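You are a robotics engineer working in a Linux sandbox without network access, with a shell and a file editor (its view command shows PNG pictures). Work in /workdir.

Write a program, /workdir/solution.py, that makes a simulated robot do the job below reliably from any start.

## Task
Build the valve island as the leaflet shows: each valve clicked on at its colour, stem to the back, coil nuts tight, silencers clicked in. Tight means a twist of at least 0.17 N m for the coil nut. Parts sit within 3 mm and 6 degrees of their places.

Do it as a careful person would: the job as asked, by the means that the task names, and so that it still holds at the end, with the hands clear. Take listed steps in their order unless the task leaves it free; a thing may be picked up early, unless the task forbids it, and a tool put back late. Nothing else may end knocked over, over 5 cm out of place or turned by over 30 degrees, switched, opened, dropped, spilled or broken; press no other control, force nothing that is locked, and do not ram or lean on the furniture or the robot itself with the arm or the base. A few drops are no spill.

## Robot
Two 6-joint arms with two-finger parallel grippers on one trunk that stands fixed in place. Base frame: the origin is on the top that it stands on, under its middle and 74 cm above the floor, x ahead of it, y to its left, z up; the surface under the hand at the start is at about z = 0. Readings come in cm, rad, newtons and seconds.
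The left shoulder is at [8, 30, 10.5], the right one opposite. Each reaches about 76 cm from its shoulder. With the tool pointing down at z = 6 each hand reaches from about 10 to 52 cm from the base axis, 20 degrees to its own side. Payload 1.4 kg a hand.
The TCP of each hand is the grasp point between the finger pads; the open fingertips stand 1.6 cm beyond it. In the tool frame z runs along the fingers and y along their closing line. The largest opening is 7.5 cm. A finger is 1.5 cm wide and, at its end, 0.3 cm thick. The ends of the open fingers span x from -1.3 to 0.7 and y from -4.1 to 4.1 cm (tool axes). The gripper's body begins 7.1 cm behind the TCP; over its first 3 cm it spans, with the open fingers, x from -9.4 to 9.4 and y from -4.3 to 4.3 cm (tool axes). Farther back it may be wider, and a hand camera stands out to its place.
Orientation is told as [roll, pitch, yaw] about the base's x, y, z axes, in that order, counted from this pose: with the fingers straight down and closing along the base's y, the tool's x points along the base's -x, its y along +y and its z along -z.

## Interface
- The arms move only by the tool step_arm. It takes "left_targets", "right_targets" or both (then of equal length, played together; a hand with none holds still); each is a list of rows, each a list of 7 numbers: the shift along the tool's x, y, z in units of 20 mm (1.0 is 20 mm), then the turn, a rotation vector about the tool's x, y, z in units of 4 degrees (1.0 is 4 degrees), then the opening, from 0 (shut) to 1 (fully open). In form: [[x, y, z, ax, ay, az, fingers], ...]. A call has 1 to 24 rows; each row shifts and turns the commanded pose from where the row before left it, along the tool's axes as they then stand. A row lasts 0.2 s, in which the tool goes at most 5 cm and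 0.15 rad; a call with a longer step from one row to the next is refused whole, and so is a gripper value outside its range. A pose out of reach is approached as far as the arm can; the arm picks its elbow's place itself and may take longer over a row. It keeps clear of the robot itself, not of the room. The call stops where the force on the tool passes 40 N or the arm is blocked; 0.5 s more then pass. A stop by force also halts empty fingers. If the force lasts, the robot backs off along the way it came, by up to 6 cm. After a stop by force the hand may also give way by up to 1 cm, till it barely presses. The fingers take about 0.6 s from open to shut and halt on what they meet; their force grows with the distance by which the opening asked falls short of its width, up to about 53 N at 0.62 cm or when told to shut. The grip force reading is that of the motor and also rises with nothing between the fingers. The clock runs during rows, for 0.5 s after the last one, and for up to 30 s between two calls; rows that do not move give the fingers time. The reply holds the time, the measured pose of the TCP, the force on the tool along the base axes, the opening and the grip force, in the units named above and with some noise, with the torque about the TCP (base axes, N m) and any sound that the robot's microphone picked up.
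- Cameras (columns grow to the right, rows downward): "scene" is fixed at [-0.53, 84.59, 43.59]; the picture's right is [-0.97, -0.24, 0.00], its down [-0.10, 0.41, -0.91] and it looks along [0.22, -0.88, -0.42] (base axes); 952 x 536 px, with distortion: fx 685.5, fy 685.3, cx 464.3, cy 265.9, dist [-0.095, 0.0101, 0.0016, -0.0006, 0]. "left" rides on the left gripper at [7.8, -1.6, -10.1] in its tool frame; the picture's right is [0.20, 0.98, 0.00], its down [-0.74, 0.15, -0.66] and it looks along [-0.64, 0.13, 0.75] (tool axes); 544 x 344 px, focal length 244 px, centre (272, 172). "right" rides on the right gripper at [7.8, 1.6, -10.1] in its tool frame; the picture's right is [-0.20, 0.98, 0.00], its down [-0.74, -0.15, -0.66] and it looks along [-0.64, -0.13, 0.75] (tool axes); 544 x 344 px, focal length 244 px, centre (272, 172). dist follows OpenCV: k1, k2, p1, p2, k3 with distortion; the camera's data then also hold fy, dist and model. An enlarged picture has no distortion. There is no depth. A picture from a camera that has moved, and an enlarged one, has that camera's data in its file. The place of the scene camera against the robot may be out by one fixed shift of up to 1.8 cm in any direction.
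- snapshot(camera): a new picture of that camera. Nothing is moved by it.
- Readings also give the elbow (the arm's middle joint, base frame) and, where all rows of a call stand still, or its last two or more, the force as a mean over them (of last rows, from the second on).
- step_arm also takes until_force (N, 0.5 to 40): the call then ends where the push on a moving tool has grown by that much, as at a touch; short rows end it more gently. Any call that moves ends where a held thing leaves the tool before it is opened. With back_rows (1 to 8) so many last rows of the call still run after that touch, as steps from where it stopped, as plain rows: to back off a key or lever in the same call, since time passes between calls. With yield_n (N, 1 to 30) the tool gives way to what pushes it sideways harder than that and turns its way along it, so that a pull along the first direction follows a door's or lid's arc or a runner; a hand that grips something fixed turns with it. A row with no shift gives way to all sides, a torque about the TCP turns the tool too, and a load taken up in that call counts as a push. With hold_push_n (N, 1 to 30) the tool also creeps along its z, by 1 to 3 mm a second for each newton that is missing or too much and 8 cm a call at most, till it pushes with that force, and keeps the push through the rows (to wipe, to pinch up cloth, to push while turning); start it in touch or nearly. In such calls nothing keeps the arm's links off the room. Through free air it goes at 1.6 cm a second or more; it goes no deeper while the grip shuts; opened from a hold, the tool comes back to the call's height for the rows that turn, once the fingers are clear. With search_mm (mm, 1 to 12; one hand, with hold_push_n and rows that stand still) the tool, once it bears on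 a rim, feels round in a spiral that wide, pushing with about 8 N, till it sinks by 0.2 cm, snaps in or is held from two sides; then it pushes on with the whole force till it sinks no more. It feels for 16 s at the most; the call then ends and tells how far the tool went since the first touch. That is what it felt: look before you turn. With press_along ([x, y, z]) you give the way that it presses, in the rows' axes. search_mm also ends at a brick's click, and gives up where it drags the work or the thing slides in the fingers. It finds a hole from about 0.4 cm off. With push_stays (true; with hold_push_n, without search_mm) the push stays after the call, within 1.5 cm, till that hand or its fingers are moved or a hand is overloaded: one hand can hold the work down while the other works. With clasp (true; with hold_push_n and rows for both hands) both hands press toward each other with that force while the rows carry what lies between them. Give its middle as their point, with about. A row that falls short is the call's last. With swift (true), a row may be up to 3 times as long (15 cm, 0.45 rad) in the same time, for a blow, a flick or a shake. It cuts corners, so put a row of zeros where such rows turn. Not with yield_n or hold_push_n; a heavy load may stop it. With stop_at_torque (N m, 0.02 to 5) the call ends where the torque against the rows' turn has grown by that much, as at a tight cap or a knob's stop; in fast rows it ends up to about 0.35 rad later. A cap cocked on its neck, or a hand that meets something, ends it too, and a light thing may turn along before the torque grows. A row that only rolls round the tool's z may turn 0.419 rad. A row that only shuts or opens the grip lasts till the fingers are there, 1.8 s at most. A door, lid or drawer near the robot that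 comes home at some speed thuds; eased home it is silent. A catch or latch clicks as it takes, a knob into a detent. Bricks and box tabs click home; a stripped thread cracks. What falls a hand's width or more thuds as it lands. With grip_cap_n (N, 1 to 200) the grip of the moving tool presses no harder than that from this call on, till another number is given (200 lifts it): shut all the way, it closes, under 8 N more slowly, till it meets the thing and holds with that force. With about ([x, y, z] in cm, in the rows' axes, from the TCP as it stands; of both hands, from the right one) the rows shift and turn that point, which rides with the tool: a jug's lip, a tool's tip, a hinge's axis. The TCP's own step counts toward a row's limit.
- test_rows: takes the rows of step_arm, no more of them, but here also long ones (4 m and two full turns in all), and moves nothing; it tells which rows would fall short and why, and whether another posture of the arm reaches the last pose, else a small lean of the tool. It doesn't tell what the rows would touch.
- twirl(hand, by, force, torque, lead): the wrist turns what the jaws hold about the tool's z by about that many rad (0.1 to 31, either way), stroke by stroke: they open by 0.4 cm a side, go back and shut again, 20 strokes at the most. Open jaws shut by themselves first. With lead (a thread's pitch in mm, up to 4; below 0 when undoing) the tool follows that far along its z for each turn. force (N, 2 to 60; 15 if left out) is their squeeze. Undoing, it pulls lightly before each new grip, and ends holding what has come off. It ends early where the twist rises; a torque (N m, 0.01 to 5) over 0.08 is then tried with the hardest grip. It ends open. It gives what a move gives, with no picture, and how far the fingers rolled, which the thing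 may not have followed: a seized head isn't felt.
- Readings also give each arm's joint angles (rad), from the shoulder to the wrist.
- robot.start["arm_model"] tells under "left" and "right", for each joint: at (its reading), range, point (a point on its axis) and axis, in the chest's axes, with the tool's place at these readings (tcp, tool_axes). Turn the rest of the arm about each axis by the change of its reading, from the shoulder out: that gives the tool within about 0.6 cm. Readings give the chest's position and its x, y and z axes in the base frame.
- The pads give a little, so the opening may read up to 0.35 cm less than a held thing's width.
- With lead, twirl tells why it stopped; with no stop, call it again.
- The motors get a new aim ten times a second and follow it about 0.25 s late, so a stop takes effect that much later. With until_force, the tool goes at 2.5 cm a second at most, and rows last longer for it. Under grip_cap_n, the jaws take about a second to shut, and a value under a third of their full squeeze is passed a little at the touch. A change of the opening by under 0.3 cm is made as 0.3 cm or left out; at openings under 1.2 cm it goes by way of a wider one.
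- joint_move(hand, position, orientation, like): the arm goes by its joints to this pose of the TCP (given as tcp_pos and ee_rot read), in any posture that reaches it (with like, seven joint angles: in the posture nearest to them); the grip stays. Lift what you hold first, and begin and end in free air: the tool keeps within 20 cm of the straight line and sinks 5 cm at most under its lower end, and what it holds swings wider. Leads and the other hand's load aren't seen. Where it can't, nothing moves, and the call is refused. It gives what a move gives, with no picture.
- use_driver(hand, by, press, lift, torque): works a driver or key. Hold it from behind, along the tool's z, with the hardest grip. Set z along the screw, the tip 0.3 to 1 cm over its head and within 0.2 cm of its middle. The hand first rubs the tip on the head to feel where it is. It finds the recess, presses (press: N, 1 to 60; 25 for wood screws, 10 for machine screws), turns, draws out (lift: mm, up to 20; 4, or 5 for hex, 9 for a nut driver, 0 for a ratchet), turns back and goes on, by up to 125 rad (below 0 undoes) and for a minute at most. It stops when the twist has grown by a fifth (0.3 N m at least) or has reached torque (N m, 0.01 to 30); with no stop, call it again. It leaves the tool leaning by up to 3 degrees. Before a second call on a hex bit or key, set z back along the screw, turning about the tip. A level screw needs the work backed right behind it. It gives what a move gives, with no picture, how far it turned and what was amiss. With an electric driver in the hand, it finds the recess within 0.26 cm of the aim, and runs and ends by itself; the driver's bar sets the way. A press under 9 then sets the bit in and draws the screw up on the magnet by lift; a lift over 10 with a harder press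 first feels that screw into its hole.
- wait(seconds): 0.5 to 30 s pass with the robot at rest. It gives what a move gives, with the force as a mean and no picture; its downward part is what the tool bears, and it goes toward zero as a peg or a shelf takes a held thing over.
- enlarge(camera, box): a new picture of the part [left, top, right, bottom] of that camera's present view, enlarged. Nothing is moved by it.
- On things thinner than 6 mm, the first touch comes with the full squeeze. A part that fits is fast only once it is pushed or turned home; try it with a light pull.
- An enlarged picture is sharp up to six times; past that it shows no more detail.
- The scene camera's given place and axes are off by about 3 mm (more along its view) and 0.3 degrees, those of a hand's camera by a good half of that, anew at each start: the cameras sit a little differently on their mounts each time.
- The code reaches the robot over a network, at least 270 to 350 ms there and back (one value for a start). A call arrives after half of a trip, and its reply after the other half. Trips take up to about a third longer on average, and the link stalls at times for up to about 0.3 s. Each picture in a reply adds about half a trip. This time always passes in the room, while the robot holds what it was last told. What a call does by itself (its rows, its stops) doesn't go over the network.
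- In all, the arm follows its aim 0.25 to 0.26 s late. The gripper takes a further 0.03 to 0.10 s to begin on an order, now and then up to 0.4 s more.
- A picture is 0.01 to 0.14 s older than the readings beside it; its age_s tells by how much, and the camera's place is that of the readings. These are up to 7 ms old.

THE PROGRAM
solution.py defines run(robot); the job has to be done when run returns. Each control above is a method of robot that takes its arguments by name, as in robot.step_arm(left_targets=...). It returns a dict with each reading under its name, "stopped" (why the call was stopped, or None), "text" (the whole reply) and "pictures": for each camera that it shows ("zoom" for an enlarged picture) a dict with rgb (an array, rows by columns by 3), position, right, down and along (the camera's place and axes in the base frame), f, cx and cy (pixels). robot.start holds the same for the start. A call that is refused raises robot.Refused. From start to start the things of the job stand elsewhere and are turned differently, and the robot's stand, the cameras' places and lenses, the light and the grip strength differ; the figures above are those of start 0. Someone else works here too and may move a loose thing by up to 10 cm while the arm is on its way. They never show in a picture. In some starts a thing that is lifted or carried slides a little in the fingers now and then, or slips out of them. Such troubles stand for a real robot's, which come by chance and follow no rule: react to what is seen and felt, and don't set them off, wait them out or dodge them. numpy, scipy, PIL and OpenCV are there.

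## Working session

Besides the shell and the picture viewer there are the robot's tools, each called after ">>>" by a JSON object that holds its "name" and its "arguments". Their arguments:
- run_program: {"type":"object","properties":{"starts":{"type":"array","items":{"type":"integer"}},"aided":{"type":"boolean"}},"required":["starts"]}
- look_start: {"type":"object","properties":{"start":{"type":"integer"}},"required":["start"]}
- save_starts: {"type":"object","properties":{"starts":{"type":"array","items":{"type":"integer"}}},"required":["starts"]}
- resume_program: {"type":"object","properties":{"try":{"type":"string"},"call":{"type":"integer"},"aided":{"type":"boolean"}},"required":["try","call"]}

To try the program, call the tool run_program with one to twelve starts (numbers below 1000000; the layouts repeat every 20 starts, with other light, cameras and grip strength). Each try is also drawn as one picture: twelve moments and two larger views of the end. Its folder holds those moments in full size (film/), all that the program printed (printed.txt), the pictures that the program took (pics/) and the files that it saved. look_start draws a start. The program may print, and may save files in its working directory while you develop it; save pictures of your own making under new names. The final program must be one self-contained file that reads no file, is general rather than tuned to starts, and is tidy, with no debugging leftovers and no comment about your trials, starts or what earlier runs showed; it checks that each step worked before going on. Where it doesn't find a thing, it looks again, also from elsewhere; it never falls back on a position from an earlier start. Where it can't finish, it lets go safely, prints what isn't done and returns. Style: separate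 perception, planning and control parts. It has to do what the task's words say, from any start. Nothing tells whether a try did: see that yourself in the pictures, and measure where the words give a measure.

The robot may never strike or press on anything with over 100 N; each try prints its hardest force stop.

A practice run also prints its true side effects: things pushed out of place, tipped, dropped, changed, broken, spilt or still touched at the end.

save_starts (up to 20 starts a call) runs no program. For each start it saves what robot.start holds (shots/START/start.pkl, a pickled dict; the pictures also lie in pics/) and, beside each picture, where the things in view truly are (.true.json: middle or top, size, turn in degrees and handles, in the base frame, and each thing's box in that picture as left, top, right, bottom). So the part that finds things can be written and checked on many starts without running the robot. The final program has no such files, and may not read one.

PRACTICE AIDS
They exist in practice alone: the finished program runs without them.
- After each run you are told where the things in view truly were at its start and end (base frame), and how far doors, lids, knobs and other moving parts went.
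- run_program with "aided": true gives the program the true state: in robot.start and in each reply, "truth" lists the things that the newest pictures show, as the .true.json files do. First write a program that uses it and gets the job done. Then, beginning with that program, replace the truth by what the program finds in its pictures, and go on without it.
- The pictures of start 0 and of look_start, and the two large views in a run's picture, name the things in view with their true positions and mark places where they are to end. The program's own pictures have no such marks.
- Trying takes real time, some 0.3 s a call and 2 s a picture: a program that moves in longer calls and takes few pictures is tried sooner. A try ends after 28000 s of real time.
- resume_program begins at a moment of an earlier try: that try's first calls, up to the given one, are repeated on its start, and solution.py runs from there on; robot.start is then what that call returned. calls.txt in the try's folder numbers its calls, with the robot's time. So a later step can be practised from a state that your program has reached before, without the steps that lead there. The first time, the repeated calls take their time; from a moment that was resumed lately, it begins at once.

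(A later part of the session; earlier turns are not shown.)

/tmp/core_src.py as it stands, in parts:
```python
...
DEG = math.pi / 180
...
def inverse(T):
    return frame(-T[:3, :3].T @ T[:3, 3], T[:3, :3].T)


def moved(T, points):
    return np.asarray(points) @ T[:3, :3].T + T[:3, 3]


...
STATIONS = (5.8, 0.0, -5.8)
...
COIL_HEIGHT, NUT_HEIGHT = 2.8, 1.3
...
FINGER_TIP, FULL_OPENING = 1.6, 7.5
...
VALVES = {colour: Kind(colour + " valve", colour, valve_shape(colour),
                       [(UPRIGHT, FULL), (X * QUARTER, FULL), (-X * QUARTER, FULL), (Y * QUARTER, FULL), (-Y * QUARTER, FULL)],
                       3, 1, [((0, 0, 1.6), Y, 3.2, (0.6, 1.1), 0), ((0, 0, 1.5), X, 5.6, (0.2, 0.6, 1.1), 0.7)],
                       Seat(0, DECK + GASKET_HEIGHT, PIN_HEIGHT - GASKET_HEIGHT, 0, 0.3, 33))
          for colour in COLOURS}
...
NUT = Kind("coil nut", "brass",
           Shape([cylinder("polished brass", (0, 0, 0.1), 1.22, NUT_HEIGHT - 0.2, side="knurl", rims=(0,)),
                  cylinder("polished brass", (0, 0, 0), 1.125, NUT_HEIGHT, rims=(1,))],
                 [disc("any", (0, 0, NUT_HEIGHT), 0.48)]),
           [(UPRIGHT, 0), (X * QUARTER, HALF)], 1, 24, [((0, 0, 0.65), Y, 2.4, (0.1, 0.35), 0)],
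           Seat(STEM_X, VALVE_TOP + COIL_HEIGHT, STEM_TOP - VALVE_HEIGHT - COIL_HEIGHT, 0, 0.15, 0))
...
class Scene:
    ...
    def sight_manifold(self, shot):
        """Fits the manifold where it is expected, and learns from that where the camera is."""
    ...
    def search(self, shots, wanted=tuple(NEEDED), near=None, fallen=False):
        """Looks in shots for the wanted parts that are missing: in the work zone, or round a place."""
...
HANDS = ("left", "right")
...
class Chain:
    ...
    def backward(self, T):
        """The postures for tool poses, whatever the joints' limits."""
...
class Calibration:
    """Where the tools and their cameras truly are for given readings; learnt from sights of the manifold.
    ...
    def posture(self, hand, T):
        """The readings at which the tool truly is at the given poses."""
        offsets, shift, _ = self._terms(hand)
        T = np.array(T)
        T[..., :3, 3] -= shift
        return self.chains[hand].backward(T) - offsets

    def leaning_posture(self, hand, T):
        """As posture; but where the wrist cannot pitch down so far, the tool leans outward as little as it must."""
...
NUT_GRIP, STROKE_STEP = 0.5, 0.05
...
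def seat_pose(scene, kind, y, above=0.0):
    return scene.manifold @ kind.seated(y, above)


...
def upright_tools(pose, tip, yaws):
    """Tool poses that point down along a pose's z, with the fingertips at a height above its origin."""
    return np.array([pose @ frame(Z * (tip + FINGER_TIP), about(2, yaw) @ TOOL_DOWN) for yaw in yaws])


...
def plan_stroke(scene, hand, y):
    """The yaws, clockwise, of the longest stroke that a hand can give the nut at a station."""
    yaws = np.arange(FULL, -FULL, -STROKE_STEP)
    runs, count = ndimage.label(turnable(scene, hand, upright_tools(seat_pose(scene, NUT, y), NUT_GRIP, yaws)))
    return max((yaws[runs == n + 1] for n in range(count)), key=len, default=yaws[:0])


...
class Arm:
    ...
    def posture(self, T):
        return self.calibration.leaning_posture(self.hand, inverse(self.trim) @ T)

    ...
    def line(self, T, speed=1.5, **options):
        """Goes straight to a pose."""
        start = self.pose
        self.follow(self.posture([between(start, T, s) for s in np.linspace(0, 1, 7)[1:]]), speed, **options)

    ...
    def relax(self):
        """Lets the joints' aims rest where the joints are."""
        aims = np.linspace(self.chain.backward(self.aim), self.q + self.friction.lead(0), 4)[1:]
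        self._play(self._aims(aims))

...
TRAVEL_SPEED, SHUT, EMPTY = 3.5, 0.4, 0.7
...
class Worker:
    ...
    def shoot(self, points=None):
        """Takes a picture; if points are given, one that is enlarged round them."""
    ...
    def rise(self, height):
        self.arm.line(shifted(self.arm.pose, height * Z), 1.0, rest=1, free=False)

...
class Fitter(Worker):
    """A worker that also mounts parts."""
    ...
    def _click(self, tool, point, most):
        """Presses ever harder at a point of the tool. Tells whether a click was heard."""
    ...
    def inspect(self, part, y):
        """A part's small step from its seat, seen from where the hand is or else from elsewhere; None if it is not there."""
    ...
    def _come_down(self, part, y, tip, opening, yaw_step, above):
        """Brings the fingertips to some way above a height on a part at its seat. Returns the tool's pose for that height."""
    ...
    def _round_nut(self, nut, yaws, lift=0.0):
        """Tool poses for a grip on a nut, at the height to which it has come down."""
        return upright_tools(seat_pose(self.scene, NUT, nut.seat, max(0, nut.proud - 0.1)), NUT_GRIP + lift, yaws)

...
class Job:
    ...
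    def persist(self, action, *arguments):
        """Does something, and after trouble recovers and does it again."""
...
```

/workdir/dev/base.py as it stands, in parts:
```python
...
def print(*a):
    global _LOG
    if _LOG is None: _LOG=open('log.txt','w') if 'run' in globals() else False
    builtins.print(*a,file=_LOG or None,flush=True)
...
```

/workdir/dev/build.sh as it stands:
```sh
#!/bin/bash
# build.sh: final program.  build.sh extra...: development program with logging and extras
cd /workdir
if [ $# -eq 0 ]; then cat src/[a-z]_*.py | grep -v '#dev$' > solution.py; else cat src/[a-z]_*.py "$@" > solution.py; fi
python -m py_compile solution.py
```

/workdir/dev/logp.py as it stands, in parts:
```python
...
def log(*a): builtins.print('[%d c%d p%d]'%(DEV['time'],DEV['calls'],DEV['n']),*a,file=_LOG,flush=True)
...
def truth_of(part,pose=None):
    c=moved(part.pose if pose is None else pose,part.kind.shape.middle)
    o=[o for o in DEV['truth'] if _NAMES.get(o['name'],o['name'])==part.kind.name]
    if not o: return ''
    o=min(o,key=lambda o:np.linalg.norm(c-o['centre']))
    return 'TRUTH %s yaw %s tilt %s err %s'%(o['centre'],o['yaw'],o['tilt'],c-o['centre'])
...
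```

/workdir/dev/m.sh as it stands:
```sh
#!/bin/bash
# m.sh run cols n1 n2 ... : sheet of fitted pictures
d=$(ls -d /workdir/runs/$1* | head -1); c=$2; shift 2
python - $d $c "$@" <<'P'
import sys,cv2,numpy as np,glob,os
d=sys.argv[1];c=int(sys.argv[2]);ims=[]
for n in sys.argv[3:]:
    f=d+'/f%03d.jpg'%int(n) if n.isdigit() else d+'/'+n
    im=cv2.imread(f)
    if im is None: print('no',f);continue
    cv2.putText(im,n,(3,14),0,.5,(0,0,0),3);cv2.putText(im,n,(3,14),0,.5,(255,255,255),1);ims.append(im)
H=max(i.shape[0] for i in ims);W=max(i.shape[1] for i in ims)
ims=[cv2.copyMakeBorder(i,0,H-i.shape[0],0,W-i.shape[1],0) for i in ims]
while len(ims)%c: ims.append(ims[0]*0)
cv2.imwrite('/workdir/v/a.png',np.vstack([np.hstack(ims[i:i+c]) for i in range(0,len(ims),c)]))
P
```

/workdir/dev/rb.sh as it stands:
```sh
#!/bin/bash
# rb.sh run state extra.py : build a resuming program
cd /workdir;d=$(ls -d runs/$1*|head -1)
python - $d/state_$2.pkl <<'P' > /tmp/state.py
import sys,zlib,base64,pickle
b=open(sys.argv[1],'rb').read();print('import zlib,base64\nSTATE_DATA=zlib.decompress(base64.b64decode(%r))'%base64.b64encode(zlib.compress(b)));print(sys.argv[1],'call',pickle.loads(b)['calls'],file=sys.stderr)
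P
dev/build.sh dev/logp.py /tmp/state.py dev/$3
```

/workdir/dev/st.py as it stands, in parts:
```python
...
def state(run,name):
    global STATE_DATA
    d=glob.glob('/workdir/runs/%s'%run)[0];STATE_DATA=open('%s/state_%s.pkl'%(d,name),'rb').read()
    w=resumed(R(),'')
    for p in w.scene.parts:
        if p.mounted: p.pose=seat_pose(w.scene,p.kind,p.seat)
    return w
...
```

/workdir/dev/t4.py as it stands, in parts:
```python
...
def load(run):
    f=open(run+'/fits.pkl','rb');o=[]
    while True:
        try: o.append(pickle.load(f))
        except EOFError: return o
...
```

```bash
cd /workdir; cat > dev/e13.py <<'E'
_t=Fitter._turn
def _turn(self,nut,yaws,lift,**o):
    _t(self,nut,yaws,lift,**o)
    if o.get('free') is False:
        arm=self.arm;seat=seat_pose(self.scene,NUT,nut.seat)
        shot=self.shoot();st,cv=self.calibration.state.copy(),self.calibration.covariance.copy()
        doubt = 6 * self.calibration.doubt(shot.hand, shot.q)
        ok=self.scene.sight_manifold(shot);self.calibration.state,self.calibration.covariance=st,cv
        v=[p for p in self.scene.parts if p.kind in VALVES.values() and p.seat==nut.seat][0]
        log('  PROBE yaw %.2f'%yaws[-1],'read',moved(inverse(seat)@arm.pose,FINGER_TIP*Z),'seen',moved(inverse(seat)@shot.tool,FINGER_TIP*Z) if ok else None,truth_of(nut).split('err')[0],truth_of(v).split('err')[0],'F',arm.reply[arm.hand+'_ft_force'],'lead',(arm.chain.backward(arm.aim)-arm.q)*100,'dq',(arm.q-arm.posture(self._round_nut(nut,yaws[-1:],lift))[0])*100)
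Fitter._turn=_turn
def prepare(job):
    sc=job.scene
    for p in sc.parts:
        if p.mounted: p.pose=seat_pose(sc,p.kind,p.seat)
    def build():
        job.persist(job.install,NUT,[0.0]);
        nut=[p for p in sc.parts if p.kind is NUT and p.seat==0][0];f=job.fitter
        tool=f._come_down(nut,0.0,NUT_HEIGHT,SHUT,30*DEG,0.5);f.arm.line(tool,0.3,free=False);f._click(tool,FINGER_TIP*Z,22);f.arm.relax();f.rise(3);f.inspect(nut,0.0)
        return []
    job.build=build
E
dev/rb.sh 037_start25 p10 e13.py
```

```text
runs/037_start25/state_p10.pkl call 527
```

>>> {"name": "resume_program", "arguments": {"try": "037_start25", "call": 527, "aided": true}}

```text
start 25: the program ran to its end; ended at 1558 s after 166 calls; force stops 0; side effects: none; picture: runs/038_start25/film.png
truly, at the start (base frame, cm): black gasket middle [43.2, 3.8, 1.6], turned -90.0 degrees; solenoid coil middle [11.1, -9.7, 1.4], turned -176.0 degrees; black gasket middle [43.2, -2.2, 1.6], turned -90.0 degrees; solenoid coil middle [31.7, -27.1, 1.4], turned 38.0 degrees; black gasket middle [43.2, -8.2, 1.6], turned -90.0 degrees; solenoid coil middle [32.7, -5.0, 1.4], turned -157.0 degrees; red valve middle [35.9, -10.7, 3.4], turned -89.0 degrees; coil nut middle [2.9, 16.5, 0.7], turned -3.0 degrees; yellow valve middle [23.9, 14.5, 1.6], turned -2.0 degrees; coil nut middle [37.6, 24.3, 0.7], turned -37.0 degrees; blue valve middle [33.4, 3.1, 1.6], turned -151.0 degrees; coil nut middle [43.0, 13.0, 0.7], turned 48.0 degrees; silencer middle [43.2, -14.2, 2.9], turned -90.0 degrees; silencer middle [46.9, -17.7, 0.9], turned 81.0 degrees; valve ball middle [38.7, 31.0, 2.1], turned -90.0 degrees; valve ball middle [38.7, 35.4, 2.1], turned -90.0 degrees
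truly, at the end (base frame, cm): black gasket middle [24.2, -7.2, 2.8], turned -89.0 degrees; solenoid coil middle [25.2, -1.4, 7.4], turned -91.0 degrees; black gasket middle [24.2, -13.0, 2.8], turned -90.0 degrees; solenoid coil middle [25.2, -7.2, 7.4], turned -91.0 degrees; solenoid coil middle [25.1, -13.0, 7.4], turned -90.0 degrees; red valve middle [24.2, -1.4, 6.4], turned -91.0 degrees; coil nut middle [2.9, 16.5, 0.7], turned -3.0 degrees; yellow valve middle [24.2, -7.2, 6.3], turned -91.0 degrees; coil nut middle [25.2, -1.4, 9.5], turned 34.0 degrees; blue valve middle [24.2, -13.0, 6.4], turned -90.0 degrees; coil nut middle [25.2, -7.2, 9.4], turned -20.0 degrees; silencer middle [43.2, -14.2, 2.9], turned -90.0 degrees; silencer middle [46.9, -17.7, 0.9], turned 81.0 degrees; filter bowl middle [20.7, -57.0, 8.2], turned -90.0 degrees; bowl guard middle [20.7, -57.0, 7.7], turned -90.0 degrees; clogged element middle [20.7, -57.0, 6.9], turned -90.0 degrees
Not done: not mounted: 1 x coil nut; not mounted: 2 x silencer
```

```bash
cd /workdir; grep -v "twist" runs/038*/log.txt | cut -c1-330 | sed 's/TRUTH//g'
```

```text
[1180 c531 p96] take coil nut left shift [-0.06 -0.   -0.03] tilt 0 open 4.4 q 0.81  [43.0, 13.0, 0.7] yaw 48.0 tilt 0 err [-0.09 -0.05 -0.07] -> 0.0
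[1186 c535 p96]   at grasp [0.1  0.02 0.  ] width 2.2 2.4 55.1
[1189 c537 p97]   grip q 0.90 share 0.95 [-0.05 -0.01  0.41 -0.43 -0.4   0.  ]
[1194 c540 p98]   grip q 0.88 share 0.95 [-0.02 -0.01  0.03 -0.22  0.07 -0.  ]
[1202 c545 p99]   grip q 0.89 share 0.95 [-0.01  0.01  0.03  0.02  0.22 -0.  ]
[1202 c545 p99]   over [-0.12  0.03  1.09 -0.26  0.14  0.  ]  [25.1, -7.0, 10.5] yaw -1.0 tilt 0 err [ 0.12 -0.28  0.04]
[1214 c551 p99]   entered [0.02 0.07 0.49 0.05 0.16 0.  ] [2.8, -3.3, 9.5]
[1226 c556 p100]   grip q 0.91 share 0.95 [ 0.07  0.   -0.01  1.14  1.3  -0.  ]
[1226 c556 p100]   started 63 [ 0.17 -0.11  0.53]  [25.2, -7.4, 10.0] yaw -170.0 tilt 2 err [ 0.23 -0.13 -0.02]
[1232 c560 p101]   off seat coil nut q 0.89 0.89 share 1.00 [ 0.07 -0.13  0.65  1.24  0.5   2.21]  [25.2, -7.4, 10.0] yaw -170.0 tilt 2 err [ 0.13 -0.17  0.1 ]
[1259 c570 p103]   PROBE yaw -1.37 read [-0.15 -0.5   1.02] seen [ 0.07 -0.47  1.04]  [25.2, -7.4, 10.0] yaw 59.0 tilt 2   [24.2, -7.3, 6.4] yaw -90.0 tilt 2  F [0.2, -0.8, 1.3] lead [ 0.5  -3.4   7.85 -3.23  1.24 -1.95] dq [-0.19  2.53 -4.6   2.16 -2.16  0.78]
[1263 c572 p104]   PROBE yaw -3.12 read [ 0.02 -0.09  1.14] seen [-0.1  -0.02  1.07]  [25.2, -7.2, 10.0] yaw -40.0 tilt 0   [24.2, -7.2, 6.4] yaw -90.0 tilt 0  F [1.2, -4.5, 3.2] lead [-0.56 -4.45  4.67 -1.79  1.24 -1.47] dq [-0.22 -0.7   0.33 -0.72 -0.56  0.31]
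[1286 c579 p105]   PROBE yaw -1.37 read [-0.1  -0.57  0.97] seen [ 0.14 -0.6   1.  ]  [25.2, -7.3, 9.9] yaw -174.0 tilt 2   [24.2, -7.3, 6.4] yaw -90.0 tilt 2  F [-0.8, 2.1, 0.8] lead [ 0.23 -3.61 10.09 -2.89  1.37 -1.83] dq [ 0.28  2.53 -4.66  1.84 -0.92  1.07]
[1291 c581 p106]   PROBE yaw -3.12 read [-0.21 -0.19  1.11] seen [-0.35 -0.12  1.02]  [25.2, -7.3, 9.9] yaw 85.0 tilt 1   [24.2, -7.2, 6.4] yaw -90.0 tilt 1  F [1.1, -5.6, 2.4] lead [-1.01 -5.65  6.57 -2.98  1.46 -2.14] dq [ 0.34  0.15 -1.15  0.49 -0.77  1.37]
[1314 c588 p107]   PROBE yaw -1.37 read [-0.07 -0.64  1.03] seen [ 0.14 -0.64  1.03]  [25.2, -7.4, 9.9] yaw -54.0 tilt 2   [24.2, -7.3, 6.4] yaw -90.0 tilt 2  F [1.4, -3.5, 5.1] lead [ 0.34 -4.34 12.38 -3.87  1.66 -1.97] dq [ 0.17  3.08 -6.21  2.66 -1.21  1.06]
[1319 c590 p108]   PROBE yaw -3.12 read [-0.2  -0.18  1.16] seen [-0.33 -0.08  1.08]  [25.2, -7.2, 9.8] yaw -156.0 tilt 1   [24.2, -7.2, 6.4] yaw -90.0 tilt 1  F [-0.4, -4.4, 3.6] lead [-0.82 -5.22  6.69 -2.84  1.79 -1.22] dq [ 0.15 -0.59 -0.52  0.09 -1.06  0.31]
[1342 c597 p109]   PROBE yaw -1.37 read [-0.05 -0.67  0.85] seen [ 0.15 -0.54  0.96]  [25.3, -7.6, 9.9] yaw 80.0 tilt 4   [24.2, -7.4, 6.5] yaw -90.0 tilt 4  F [4.1, -5.8, 8.4] lead [ 0.59 -4.04 11.44 -3.03  1.28 -1.5 ] dq [-0.28  2.66 -5.04  1.67 -2.31  0.5 ]
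[1346 c599 p110]   PROBE yaw -3.12 read [ 0.07 -0.21  1.  ] seen [-0.03 -0.1   0.92]  [25.3, -7.3, 9.8] yaw -21.0 tilt 1   [24.2, -7.2, 6.5] yaw -90.0 tilt 1  F [0.7, -5.2, 2.1] lead [-0.38 -5.82  7.16 -2.69  1.51 -1.66] dq [-0.41 -0.17 -0.76 -0.33 -1.02  0.66]
[1369 c606 p111]   PROBE yaw -1.37 read [-0.03 -0.72  0.82] seen [ 0.19 -0.64  0.9 ]  [25.3, -7.6, 9.8] yaw -145.0 tilt 4   [24.2, -7.4, 6.4] yaw -90.0 tilt 4  F [2.3, -4.6, 5.9] lead [ 0.23 -4.5  12.48 -3.44  1.44 -1.54] dq [ 0.19  3.09 -5.9   2.08 -1.19  0.77]
[1374 c608 p112]   PROBE yaw -3.12 read [-0.04 -0.21  0.96] seen [-0.17 -0.11  0.86]  [25.3, -7.3, 9.8] yaw 114.0 tilt 1   [24.2, -7.2, 6.5] yaw -90.0 tilt 1  F [0.8, -5.4, 2.3] lead [-0.54 -5.7   7.19 -2.74  1.59 -1.47] dq [-0.18 -0.35 -0.61 -0.27 -1.11  0.69]
[1397 c615 p113]   PROBE yaw -1.37 read [-0.07 -0.76  0.7 ] seen [ 0.14 -0.62  0.81]  [25.3, -7.8, 9.7] yaw -10.0 tilt 5   [24.2, -7.5, 6.4] yaw -90.0 tilt 5  F [1.5, -3.9, 6.4] lead [ 0.23 -5.19 13.39 -4.13  1.48 -1.88] dq [ 0.28  3.71 -6.77  2.6  -1.22  1.04]
[1401 c617 p114]   PROBE yaw -3.12 read [ 0.11 -0.24  0.81] seen [-0.02 -0.13  0.73]  [25.3, -7.3, 9.7] yaw -111.0 tilt 1   [24.2, -7.3, 6.5] yaw -90.0 tilt 1  F [1.8, -4.8, 2.1] lead [-0.31 -6.16  7.35 -2.78  1.29 -1.53] dq [-0.36 -0.01 -0.73 -0.5  -0.79  0.69]
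[1424 c624 p115]   PROBE yaw -1.37 read [-0.12 -0.82  0.65] seen [ 0.15 -0.7   0.77]  [25.3, -7.7, 9.6] yaw 125.0 tilt 5   [24.2, -7.5, 6.4] yaw -90.0 tilt 5  F [1.1, -2.6, 6.7] lead [ 0.33 -5.06 13.66 -3.98  0.76 -2.23] dq [ 0.12  3.41 -6.39  2.15 -1.95  1.28]
[1429 c626 p116]   PROBE yaw -3.12 read [ 0.01 -0.21  0.8 ] seen [-0.14 -0.12  0.73]  [25.3, -7.3, 9.6] yaw 24.0 tilt 1   [24.2, -7.2, 6.4] yaw -90.0 tilt 1  F [0.9, -4.5, 1.7] lead [-0.5  -6.37  8.16 -3.68  1.18 -1.69] dq [-0.22 -0.07 -0.89 -0.11 -0.94  0.74]
[1451 c633 p117]   PROBE yaw -1.37 read [-0.08 -0.97  0.51] seen [ 0.12 -1.07  0.52]  [25.2, -7.9, 9.6] yaw -100.0 tilt 6   [24.2, -7.6, 6.4] yaw -90.0 tilt 6  F [-0.6, 0.2, 6.9] lead [ 0.28 -5.17 12.8  -3.17  0.79 -2.36] dq [ 0.18  3.99 -7.13  2.07 -1.93  1.43]
[1454 c635 p118]   PROBE yaw -1.97 read [-0.12 -0.74  0.65] seen [-0.09 -0.57  0.59]  [25.2, -7.7, 9.6] yaw -135.0 tilt 4   [24.2, -7.4, 6.5] yaw -90.0 tilt 4  F [3.0, -7.3, 3.3] lead [ 0.31 -8.09 10.81 -3.94  1.99 -1.82] dq [ 0.15  2.42 -5.14  1.37 -1.67  0.9 ]
[1457 c637 p119]   PROBE yaw -2.57 read [-0.26 -0.52  0.68] seen [-0.2  -0.39  0.57]  [25.2, -7.4, 9.6] yaw -169.0 tilt 2   [24.2, -7.3, 6.5] yaw -90.0 tilt 2  F [1.2, -6.0, 2.7] lead [ 0.17 -7.65  9.85 -4.48  1.94 -1.97] dq [ 0.29  1.97 -4.18  1.91 -1.62  1.05]
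[1460 c639 p120]   PROBE yaw -3.12 read [-0.1  -0.23  0.67] seen [-0.21 -0.13  0.6 ]  [25.2, -7.3, 9.6] yaw 159.0 tilt 1   [24.2, -7.3, 6.5] yaw -90.0 tilt 1  F [0.9, -5.3, 3.3] lead [-0.66 -6.44  7.73 -3.59  1.46 -1.94] dq [-0.04  0.77 -2.05  1.02 -1.14  1.02]
[1480 c646 p121]   PROBE yaw 0.33 read [ 0.03 -0.13  0.56] seen [0.35 0.01 0.71]  [25.2, -7.3, 9.6] yaw 130.0 tilt 1   [24.2, -7.2, 6.5] yaw -90.0 tilt 1  F [-3.2, 5.0, -0.2] lead [ 0.24 -2.55  6.34 -2.61 -0.09 -2.17] dq [ 0.22  0.49 -1.16  0.7   0.35  1.29]
[1483 c648 p122]   PROBE yaw -0.27 read [ 0.   -0.26  0.56] seen [ 0.37 -0.19  0.68]  [25.2, -7.3, 9.6] yaw 96.0 tilt 1   [24.2, -7.3, 6.5] yaw -90.0 tilt 1  F [-3.5, 5.6, -0.3] lead [ 0.34 -3.81  8.51 -3.69 -0.89 -1.83] dq [ 0.12  1.75 -3.32  1.78 -0.29  0.95]
[1487 c650 p123]   PROBE yaw -0.87 read [ 0.16 -0.83  0.49] seen [ 0.36 -0.77  0.67]  [25.3, -7.7, 9.5] yaw 62.0 tilt 5   [24.2, -7.5, 6.4] yaw -90.0 tilt 5  F [-7.0, 10.6, 0.7] lead [ 0.01 -4.95 10.63 -4.98  0.38 -1.69] dq [ 0.45  2.89 -5.45  1.05 -0.13  0.81]
[1490 c652 p124]   PROBE yaw -1.47 read [-0.05 -0.65  0.68] seen [ 0.14 -0.57  0.67]  [25.3, -7.5, 9.5] yaw 29.0 tilt 3   [24.2, -7.4, 6.5] yaw -90.0 tilt 3  F [4.2, -8.5, 3.2] lead [ 0.19 -9.05 12.8  -3.16  1.11 -1.96] dq [ 0.27  1.92 -4.57  1.25 -0.86  1.08]
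[1493 c654 p125]   PROBE yaw -2.07 read [-0.14 -0.53  0.67] seen [-0.07 -0.45  0.57]  [25.3, -7.4, 9.5] yaw -4.0 tilt 1   [24.2, -7.3, 6.5] yaw -90.0 tilt 1  F [2.2, -7.7, 3.3] lead [ 0.43 -8.43 11.69 -4.71  1.71 -2.8 ] dq [ 0.03  1.3  -3.46  0.78 -1.45  1.92]
[1496 c657 p126]   PROBE yaw -2.12 read [-0.14 -0.52  0.67] seen [-0.09 -0.5   0.55]  [25.3, -7.3, 9.5] yaw -7.0 tilt 1   [24.2, -7.3, 6.5] yaw -90.0 tilt 1  F [1.0, -6.8, 2.5] lead [ 0.48 -7.95 10.89 -4.13  1.79 -2.89] dq [-0.02  0.82 -2.66  0.2  -1.54  2.01]
[1498 c659 p127]   PROBE yaw -2.17 read [-0.17 -0.53  0.69] seen [-0.1  -0.49  0.56]  [25.3, -7.3, 9.5] yaw -10.0 tilt 1   [24.2, -7.3, 6.5] yaw -90.0 tilt 1  F [1.3, -6.5, 2.1] lead [ 0.5  -8.33 11.6  -4.63  1.96 -3.19] dq [-0.04  1.2  -3.37  0.7  -1.7   2.3 ]
[1500 c661 p128]   PROBE yaw -2.22 read [-0.18 -0.54  0.69] seen [-0.13 -0.49  0.55]  [25.3, -7.3, 9.5] yaw -12.0 tilt 1   [24.2, -7.3, 6.5] yaw -90.0 tilt 1  F [2.4, -7.7, 3.0] lead [ 0.49 -8.59 12.02 -4.93  1.98 -3.51] dq [-0.03  1.46 -3.79  1.   -1.73  2.62]
[1501 c663 p129]   PROBE yaw -2.27 read [-0.25 -0.51  0.69] seen [-0.16 -0.45  0.53]  [25.2, -7.3, 9.5] yaw -15.0 tilt 1   [24.2, -7.2, 6.4] yaw -91.0 tilt 1  F [1.6, -6.7, 3.1] lead [ 0.42 -7.51 10.22 -3.59  2.04 -4.25] dq [ 0.04  0.38 -2.   -0.34 -1.78  3.36]
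[1503 c665 p130]   PROBE yaw -2.32 read [-0.24 -0.49  0.68] seen [-0.18 -0.42  0.55]  [25.2, -7.3, 9.5] yaw -17.0 tilt 1   [24.2, -7.2, 6.4] yaw -91.0 tilt 1  F [0.9, -7.0, 2.8] lead [ 0.57 -7.58 10.35 -3.67  2.28 -4.61] dq [-0.11  0.45 -2.12 -0.26 -2.02  3.73]
[1505 c667 p131]   PROBE yaw -2.37 read [-0.25 -0.5   0.68] seen [-0.18 -0.42  0.54]  [25.2, -7.3, 9.5] yaw -20.0 tilt 1   [24.2, -7.2, 6.4] yaw -91.0 tilt 1  F [2.0, -7.2, 3.4] lead [ 0.55 -7.71 10.54 -3.75  2.3  -5.05] dq [-0.09  0.58 -2.31 -0.18 -2.04  4.17]
[1511 c670 p131] tighten left 82 True [0.   0.   0.22 0.2  0.24 0.29 0.33 0.38] 6.183169539120133
[1511 c671 p132]   off seat coil nut q 0.83 0.83 share 1.00 [ 0.08 -0.09  0.09  0.31  0.65 -0.44]  [25.2, -7.3, 9.5] yaw -20.0 tilt 1 err [ 0.12 -0.23  0.04]
[1511 c672 p133]   off seat coil q 0.76 0.79 share 0.47 [ 0.01 -0.11 -0.02  0.16  0.68 -1.36]  [25.2, -7.3, 7.5] yaw -91.0 tilt 1 err [ 0.05 -0.26 -0.12]
[1540 c684 p134]    push 10 [-0.08 -0.12 -0.07] [0.6, 1.4, 13.8] False
[1542 c685 p134]    push 13 [-0.04 -0.16 -0.11] [1.0, 0.2, 14.5] False
[1544 c686 p134]    push 16 [-0.05 -0.17 -0.13] [-0.5, 0.4, 17.3] False
[1546 c687 p134]    push 19 [-0.08 -0.22 -0.17] [0.6, 0.4, 21.2] False
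[1547 c688 p134]    push 22 [-0.14 -0.2  -0.33] [-1.1, -0.4, 22.9] False
[1552 c691 p135]   off seat coil nut q 0.80 0.80 share 1.00 [ 0.01 -0.02  0.06  0.17  0.04  0.02]  [25.2, -7.2, 9.4] yaw -20.0 tilt 0 err [ 0.03 -0.27  0.11]
[1557 c693 p135] END real 580 s cpu 7
```

```bash
cd /workdir/dev; cat > a.py <<'E'
from lib import *
start=pickle.load(open('../shots/0/start.pkl','rb'))
cal=Calibration(start);sc=Scene(cal);print(cal.chains['left'].crook)
rows=[]
for f in sorted(glob.glob('../runs/037*/log.txt')):
    P=[];hand=None
    for l in open(f):
        if ' twist ' in l: P.append([float(x) for x in re.search(r'\[([^\]]*)\]$',l.strip())[1].split()])
        elif 'tighten ' in l: hand=l.split('tighten ')[1].split()[0];n=int(l.split('tighten ')[1].split()[1])
        elif hand and 'off seat coil nut' in l:
            c=np.array(eval(re.search(r'TRUTH (\[[^\]]*\])',l)[1]));P=np.array(P)
            cal.state[:3]=(c[0]-1,c[1],0);yaws=plan_stroke(sc,hand,0);q=cal.leaning_posture(hand,upright_tools(seat_pose(sc,NUT,0),NUT_GRIP,yaws))
            rows.append((np.linalg.norm(c[:2]-cal.chains[hand].base[:2]),f[12:19],hand,n,c,q[:,2].min().round(2),q[:,3].max().round(2),np.hypot(*P[:,:2].T).max().round(2),np.median(np.hypot(*P[:,:2].T)).round(2)));P=[];hand=None
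for r in sorted(rows,key=lambda r:r[0]): print('%.1f'%r[0],*r[1:])
for mx,my in ((29.2,12.8),(24.2,17.8),(29.2,-2.2),(24.2,-7.2),(29.2,-7.2),(29.2,2.8),(19.2,2.8)):
  cal.state[:3]=(mx,my,0)
  for y in STATIONS:
    o=[]
    for hand in HANDS:
      yaws=plan_stroke(sc,hand,y)
      if len(yaws):
        q=cal.leaning_posture(hand,upright_tools(seat_pose(sc,NUT,y),NUT_GRIP,yaws));o.append((hand,len(yaws),float(q[:,2].min().round(2)),float(q[:,2].max().round(2))))
    print(mx,my+y,o)
E
python a.py; grep "red valve\|manifold" ../layouts.txt | head -5
```

```text
-0.24022797334923474
22.3 start0/ left 85 [25.2 18.6  9.4] 1.91 1.29 0.27 0.08
25.2 start10 left 85 [25.2 13.6  9.4] 1.79 1.26 0.45 0.17
25.2 start18 left 84 [25.2 13.6  9.4] 1.79 1.26 0.21 0.09
25.6 start25 right 85 [ 25.2 -13.    9.5] 1.77 1.26 0.36 0.25
25.8 start0/ left 84 [25.2 12.8  9.4] 1.77 1.26 0.31 0.1
28.8 start17 left 83 [25.2  8.6  9.4] 1.63 1.28 0.22 0.16
29.2 start15 left 83 [30.2 13.6  9.5] 1.61 1.28 0.22 0.15
29.2 start16 left 84 [30.2 13.6  9.4] 1.61 1.28 0.2 0.12
29.4 start18 left 83 [25.2  7.8  9.5] 1.61 1.28 0.19 0.11
29.4 start10 left 83 [25.3  7.8  9.5] 1.6 1.29 0.48 0.22
30.0 start0/ left 83 [25.2  7.   9.4] 1.58 1.29 0.33 0.15
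32.7 start12 right 83 [30.2 -8.   9.5] 1.43 1.33 0.45 0.22
32.7 start19 right 82 [30.2 -8.   9.4] 1.43 1.33 0.22 0.12
32.8 start16 left 83 [30.2  7.8  9.5] 1.42 1.33 0.4 0.16
32.9 start15 left 83 [30.3  7.8  9.5] 1.42 1.33 0.24 0.12
33.3 start17 left 83 [25.2  2.8  9.4] 1.4 1.34 0.32 0.19
34.0 start18 left 83 [25.2  2.   9.4] 1.36 1.35 0.21 0.11
34.0 start10 left 83 [25.3  2.   9.5] 1.35 1.35 0.49 0.28
35.7 start12 left 83 [30.2  3.8  9.5] 1.25 1.39 0.5 0.27
35.8 start19 left 82 [30.2  3.6  9.5] 1.24 1.39 0.71 0.38
36.8 start25 left 82 [25.2 -1.4  9.5] 1.17 1.41 0.36 0.19
37.1 start15 left 82 [30.3  2.   9.5] 1.15 1.42 0.28 0.17
38.2 start17 left 82 [25.2 -3.   9.4] 1.06 1.45 0.36 0.11
40.1 start16 right 82 [30.2  2.   9.5] 0.91 1.5 0.5 0.19
40.3 start12 left 81 [30.2 -2.2  9.5] 0.9 1.5 0.41 0.25
40.3 start19 left 82 [30.2 -2.2  9.5] 0.9 1.5 0.56 0.27
41.9 start25 left 82 [25.3 -7.2  9.6] 0.87 1.5 0.8 0.31
29.2 18.6 [('left', 84, 1.73, 1.97)]
29.2 12.8 [('left', 83, 1.59, 1.86)]
29.2 7.000000000000001 [('left', 83, 1.39, 1.71), ('right', 17, 0.88, 1.06)]
24.2 23.6 [('left', 85, 1.98, 2.17)]
24.2 17.8 [('left', 85, 1.89, 2.1)]
24.2 12.0 [('left', 84, 1.74, 1.99), ('right', 8, 0.88, 0.92)]
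29.2 3.5999999999999996 [('left', 82, 1.24, 1.59), ('right', 82, 0.87, 1.28)]
29.2 -2.2 [('left', 82, 0.9, 1.35), ('right', 82, 1.16, 1.54)]
29.2 -8.0 [('left', 13, 0.88, 0.99), ('right', 83, 1.43, 1.74)]
24.2 -1.4000000000000004 [('left', 82, 1.17, 1.54), ('right', 83, 1.33, 1.66)]
24.2 -7.2 [('left', 33, 0.87, 1.24), ('right', 83, 1.58, 1.86)]
24.2 -13.0 [('left', 3, 0.89, 0.89), ('right', 84, 1.77, 2.01)]
29.2 -1.4000000000000004 [('left', 81, 0.93, 1.38), ('right', 82, 1.12, 1.51)]
29.2 -7.2 [('left', 16, 0.88, 1.05), ('right', 82, 1.4, 1.71)]
29.2 -13.0 [('right', 83, 1.6, 1.87)]
29.2 8.6 [('left', 83, 1.45, 1.75), ('right', 11, 0.88, 0.95)]
29.2 2.8 [('left', 82, 1.2, 1.56), ('right', 81, 0.89, 1.31)]
29.2 -3.0 [('left', 82, 0.88, 1.31), ('right', 82, 1.21, 1.57)]
19.2 8.6 [('left', 84, 1.77, 2.01), ('right', 82, 0.88, 1.3)]
19.2 2.8 [('left', 83, 1.54, 1.82), ('right', 82, 1.24, 1.59)]
19.2 -3.0 [('left', 83, 1.23, 1.59), ('right', 83, 1.55, 1.83)]
   red valve [33.6, 9.7, 1.6] [3.2, 5.6, 6.7] -39.0 90 
   red valve [33.2, 10.2, 3.4] [3.2, 5.6, 6.7] -89.0 0 
   red valve [37.6, 11.9, 3.4] [3.2, 5.6, 6.7] -87.0 0 
   red valve [33.2, 0.8, 1.6] [3.2, 5.6, 6.7] -166.0 90 
   red valve [38.4, -4.1, 1.6] [3.2, 5.6, 6.7] -153.0 90 
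```

```bash
cd /workdir; grep -n -A12 "^def resting_doubt\|^def fit_part\|^def resting_guesses" src/*.py | cut -d- -f3- | cut -c1-170; grep -n -B1 -A32 "^def fit_model" src/c_vision.py | cut -c1-170; head -20 src/a_geometry.py; grep -h -A1 "at grasp" runs/037*/log.txt | grep "  grip" | sed 's/.*share [0-9.]* //' | tr -d '[]' | awk '{print $3}' | sort -n | awk '{a[NR]=$1} END{for(i=0;i<=10;i++) printf "%s ", a[1+int(i*(NR-1)/10)]; print ""}'
```

```text
src/d_detect.py:129:def resting_guesses(shot, kind, place, ways, others, count=4):
    """Of the ways of resting (number, level) near a place, the few poses whose colours agree best with the picture."""
    reach = np.linalg.norm(kind.shape.corners - kind.body, axis=1).max()
    window, tried = Window(shot, place, reach, others), []
    for number, level in ways:
        rest, period = kind.rests[number]
        spot = shot.on_level(window.middle, level + moved(rest, kind.body)[2])[0]
        for yaw in np.arange(0, max(period - 0.01, 0.01), 18 * DEG):
            pose = frame((spot[0], spot[1], level), about(2, yaw)) @ rest
            tried.append((*window.best_place(kind.shape, pose, kind.body), (number, level), yaw, period + 1e-6))
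    tried.sort(key=lambda t: -t[0])
    chosen = []
    for gain, pose, way, yaw, period in tried:

src/d_detect.py:148:def resting_doubt(pose, shift, yaw, height=0.05, tilt=0.4 * DEG):
    """Covariance of a small step of a thing that may slide and turn on what carries it."""
    turn = adjoint(frame(R=pose[:3, :3].T))
    return turn @ spread((shift, shift, height), (tilt, tilt, yaw)) @ turn.T


def colour_agreement(shot, shape, pose, others):
    """The share of a shape's picture that has the right colours, and the share of it that is in sight."""
    corners = shot.pixels(moved(pose, shape.corners))
    grid = np.stack(np.meshgrid(*np.linspace(corners.min(0), corners.max(0), 28).T), -1)
    rays, eye = shot.rays(grid.reshape(-1, 2)), shot.camera[:3, 3]
    depth, what = cast([(shape, pose)], eye, rays)
    faces = materials([(shape, pose)], what)

src/d_detect.py:168:def fit_part(shot, shape, pose, covariance, others):
    """Fits a part by its edges. The fit's quality also counts its colours, and its share tells how much was in sight."""
    fit = fit_model(shot.view, shot.camera, shape, pose, covariance, others, count=150)
    agreement, fit.share = colour_agreement(shot, shape, fit.pose, others)
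    fit.quality = math.sqrt(fit.quality) * agreement
    return fit


def label_evidence(shot, pose, others):
    """For each side of a coil, counted from its -x face: above zero where the light label shows, below where not."""
    across, up = np.meshgrid(np.linspace(-0.9, 0.9, 13), (-1.05, -0.9, -0.25, 0, 0.25, 0.9, 1.05))
    face = np.stack([np.full(up.shape, -1.41), across, up + COIL_HEIGHT / 2], -1)
    evidence = np.zeros(4)
211-
212:def fit_model(view, camera, shape, expected, covariance, scene, start=None, count=300):
213-    """Fits a shape's pose to a view, given where it is expected and the other bodies in the scene."""
214-    random = np.random.default_rng(0)
215-    information = np.linalg.inv(covariance)
216-    pose, open_range = expected if start is None else start, covariance
217-    result = Fit(expected, covariance)
218-    for attempt in range(3):
219-        local = inverse(camera) @ pose
220-        pixel = np.linalg.norm(moved(local, shape.middle)) / view.f
221-        reach = math.sqrt(open_range.diagonal()[:3].max() + open_range.diagonal()[3:].max() * shape.reach ** 2) / pixel
222-        edges = Edges(view, camera, shape, pose, scene, 2.2 * reach + 3, count)
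223-        if len(edges.points) < 12:
224-            return result
225-        before = pose
226-        if attempt < 2:
227-            pose = pose @ from_step(best_step(edges, pose, open_range, random))
228-        for blur in (2.0, 1.5, 1.2, 1.0, 1.0):
229-            offsets, slope = edges.linearised(pose)
230-            miss, worth = edges.nearest(offsets, blur)
231-            weight = worth * edges.weights / (0.6 ** 2 + (0.015 / pixel) ** 2) / max(1, len(miss) / 40)
232-            normal = information + slope.T @ (slope * weight[:, None])
233-            pull = slope.T @ (weight * miss) + information @ to_step(inverse(pose) @ expected)
234-            pose = pose @ from_step(np.linalg.solve(normal, pull))
235-        offsets, slope = edges.linearised(pose)
236-        worth = edges.nearest(offsets, max(1.2, 0.04 / pixel))[1]
237-        result = Fit(pose, np.linalg.inv(normal), worth @ edges.weights / edges.weights.sum(), len(worth), edges)
238-        change = np.abs(offsets - edges.linearised(before)[0]).mean()
239-        if change < 1.0:
240-            break
241-        open_range = np.linalg.inv(information + slope.T @ slope / (len(slope) * (0.3 * change + 1) ** 2))
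242-    return result
"""Builds the valve island: gaskets, valves, coils, coil nuts and silencers, in the leaflet's order.

The file has these parts: geometry, models of the things, perception, the arms' kinematics,
planning, control and the job itself. Lengths are in cm, angles in rad; a pose is a 4 x 4 matrix.
"""
import collections
import contextlib
import functools
import itertools
import math
import re

import cv2
import numpy as np
from scipy import ndimage
from scipy.spatial import ConvexHull

# ======================================================================================
# Geometry
# ======================================================================================
-0.59 -0.32 -0.18 -0.11 -0.05 -0.01 0.02 0.06 0.11 0.18 0.58 
```

```bash
cd /workdir/dev; cat t4.py; grep -n -A40 "^class Shot" ../src/d_detect.py | cut -d- -f2-; cd ..; dev/m.sh 037_start21 3 32 34 35 38 41 45
```

```text
from lib import *
def load(run):
    f=open(run+'/fits.pkl','rb');o=[]
    while True:
        try: o.append(pickle.load(f))
        except EOFError: return o
class S(Shot):
    def __init__(s,d):
        pic=dict(d['pic']);pic['rgb']=cv2.imdecode(pic['rgb'],1);s.view=View(pic,d['balance']);s._c=d['camera'];s._t=d['tool'];s.width=d['width']
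    camera=property(lambda s:s._c);tool=property(lambda s:s._t)
KN={k.name:k for k in NEEDED}
def others(d,s):
    o=[(KN[n].shape,p) for n,p in d['parts'] if not(n==d['name'] and np.linalg.norm(moved(p,KN[n].body)-moved(d['pose'],KN[n].body))<1.6)]
    return s.hand_bodies()+o+[(manifold_shape(d['colours']),d['manifold']),(TABLE,np.eye(4))]
if __name__=='__main__':
  for r,n in((6,111),(8,100),(8,103),(8,110),(11,112)):
    d=[d for d in load('../runs/031_start%d'%r) if d['n']==n][-1];s=S(d)
    c=Colours(s.view.sample(s.pixels(moved(d['pose'],[(0,0,5),(0,0,4)]))[None]));print(r,n,c.hue,c.value,c.chroma)
11:class Shot:
    """A picture from a hand's camera, with the arm's posture and opening when it was taken."""

    def __init__(self, picture, hand, width, calibration, balance=None):
        self.hand, self.width, self.calibration = hand, width, calibration
        self.view = View(picture, balance)
        self.q = calibration.chains[hand].backward(read_camera(picture) @ inverse(calibration.mounts[hand]))
        self.colours = Colours(cv2.GaussianBlur(self.view.rgb, (0, 0), max(0.6, self.view.f / 400)))
        self.sighted = None

    @property
    def camera(self):
        """The camera's true pose: by the manifold where that was sighted, else by the calibration."""
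        if self.sighted is None:
            return self.calibration.camera(self.hand, self.q)
        return self.calibration.manifold() @ inverse(self.sighted)

    @property
    def tool(self):
        return self.camera @ inverse(self.calibration.mount(self.hand))

    def hand_bodies(self):
        return hand_bodies(self.tool, self.width)

    def pixels(self, points):
        return self.view.project(moved(inverse(self.camera), points))

    def rays(self, pixels):
        return self.view.rays(pixels) @ self.camera[:3, :3].T

    def on_level(self, pixels, height):
        rays, eye = self.rays(pixels), self.camera[:3, 3]
        return eye + rays * (height - eye[2]) / np.minimum(rays[:, 2:], -1e-3)

    def sees(self, points, bodies=()):
        """Which points lie in the picture, hidden neither by the hand nor by other bodies."""
        offsets = np.atleast_2d(points) - self.camera[:3, 3]
        distance = np.linalg.norm(offsets, axis=1)
        depth = cast(self.hand_bodies() + list(bodies), self.camera[:3, 3], offsets / distance[:, None])[0]
        return self.view.inside(self.pixels(np.atleast_2d(points)), 2) & (depth > distance - 0.2)
```

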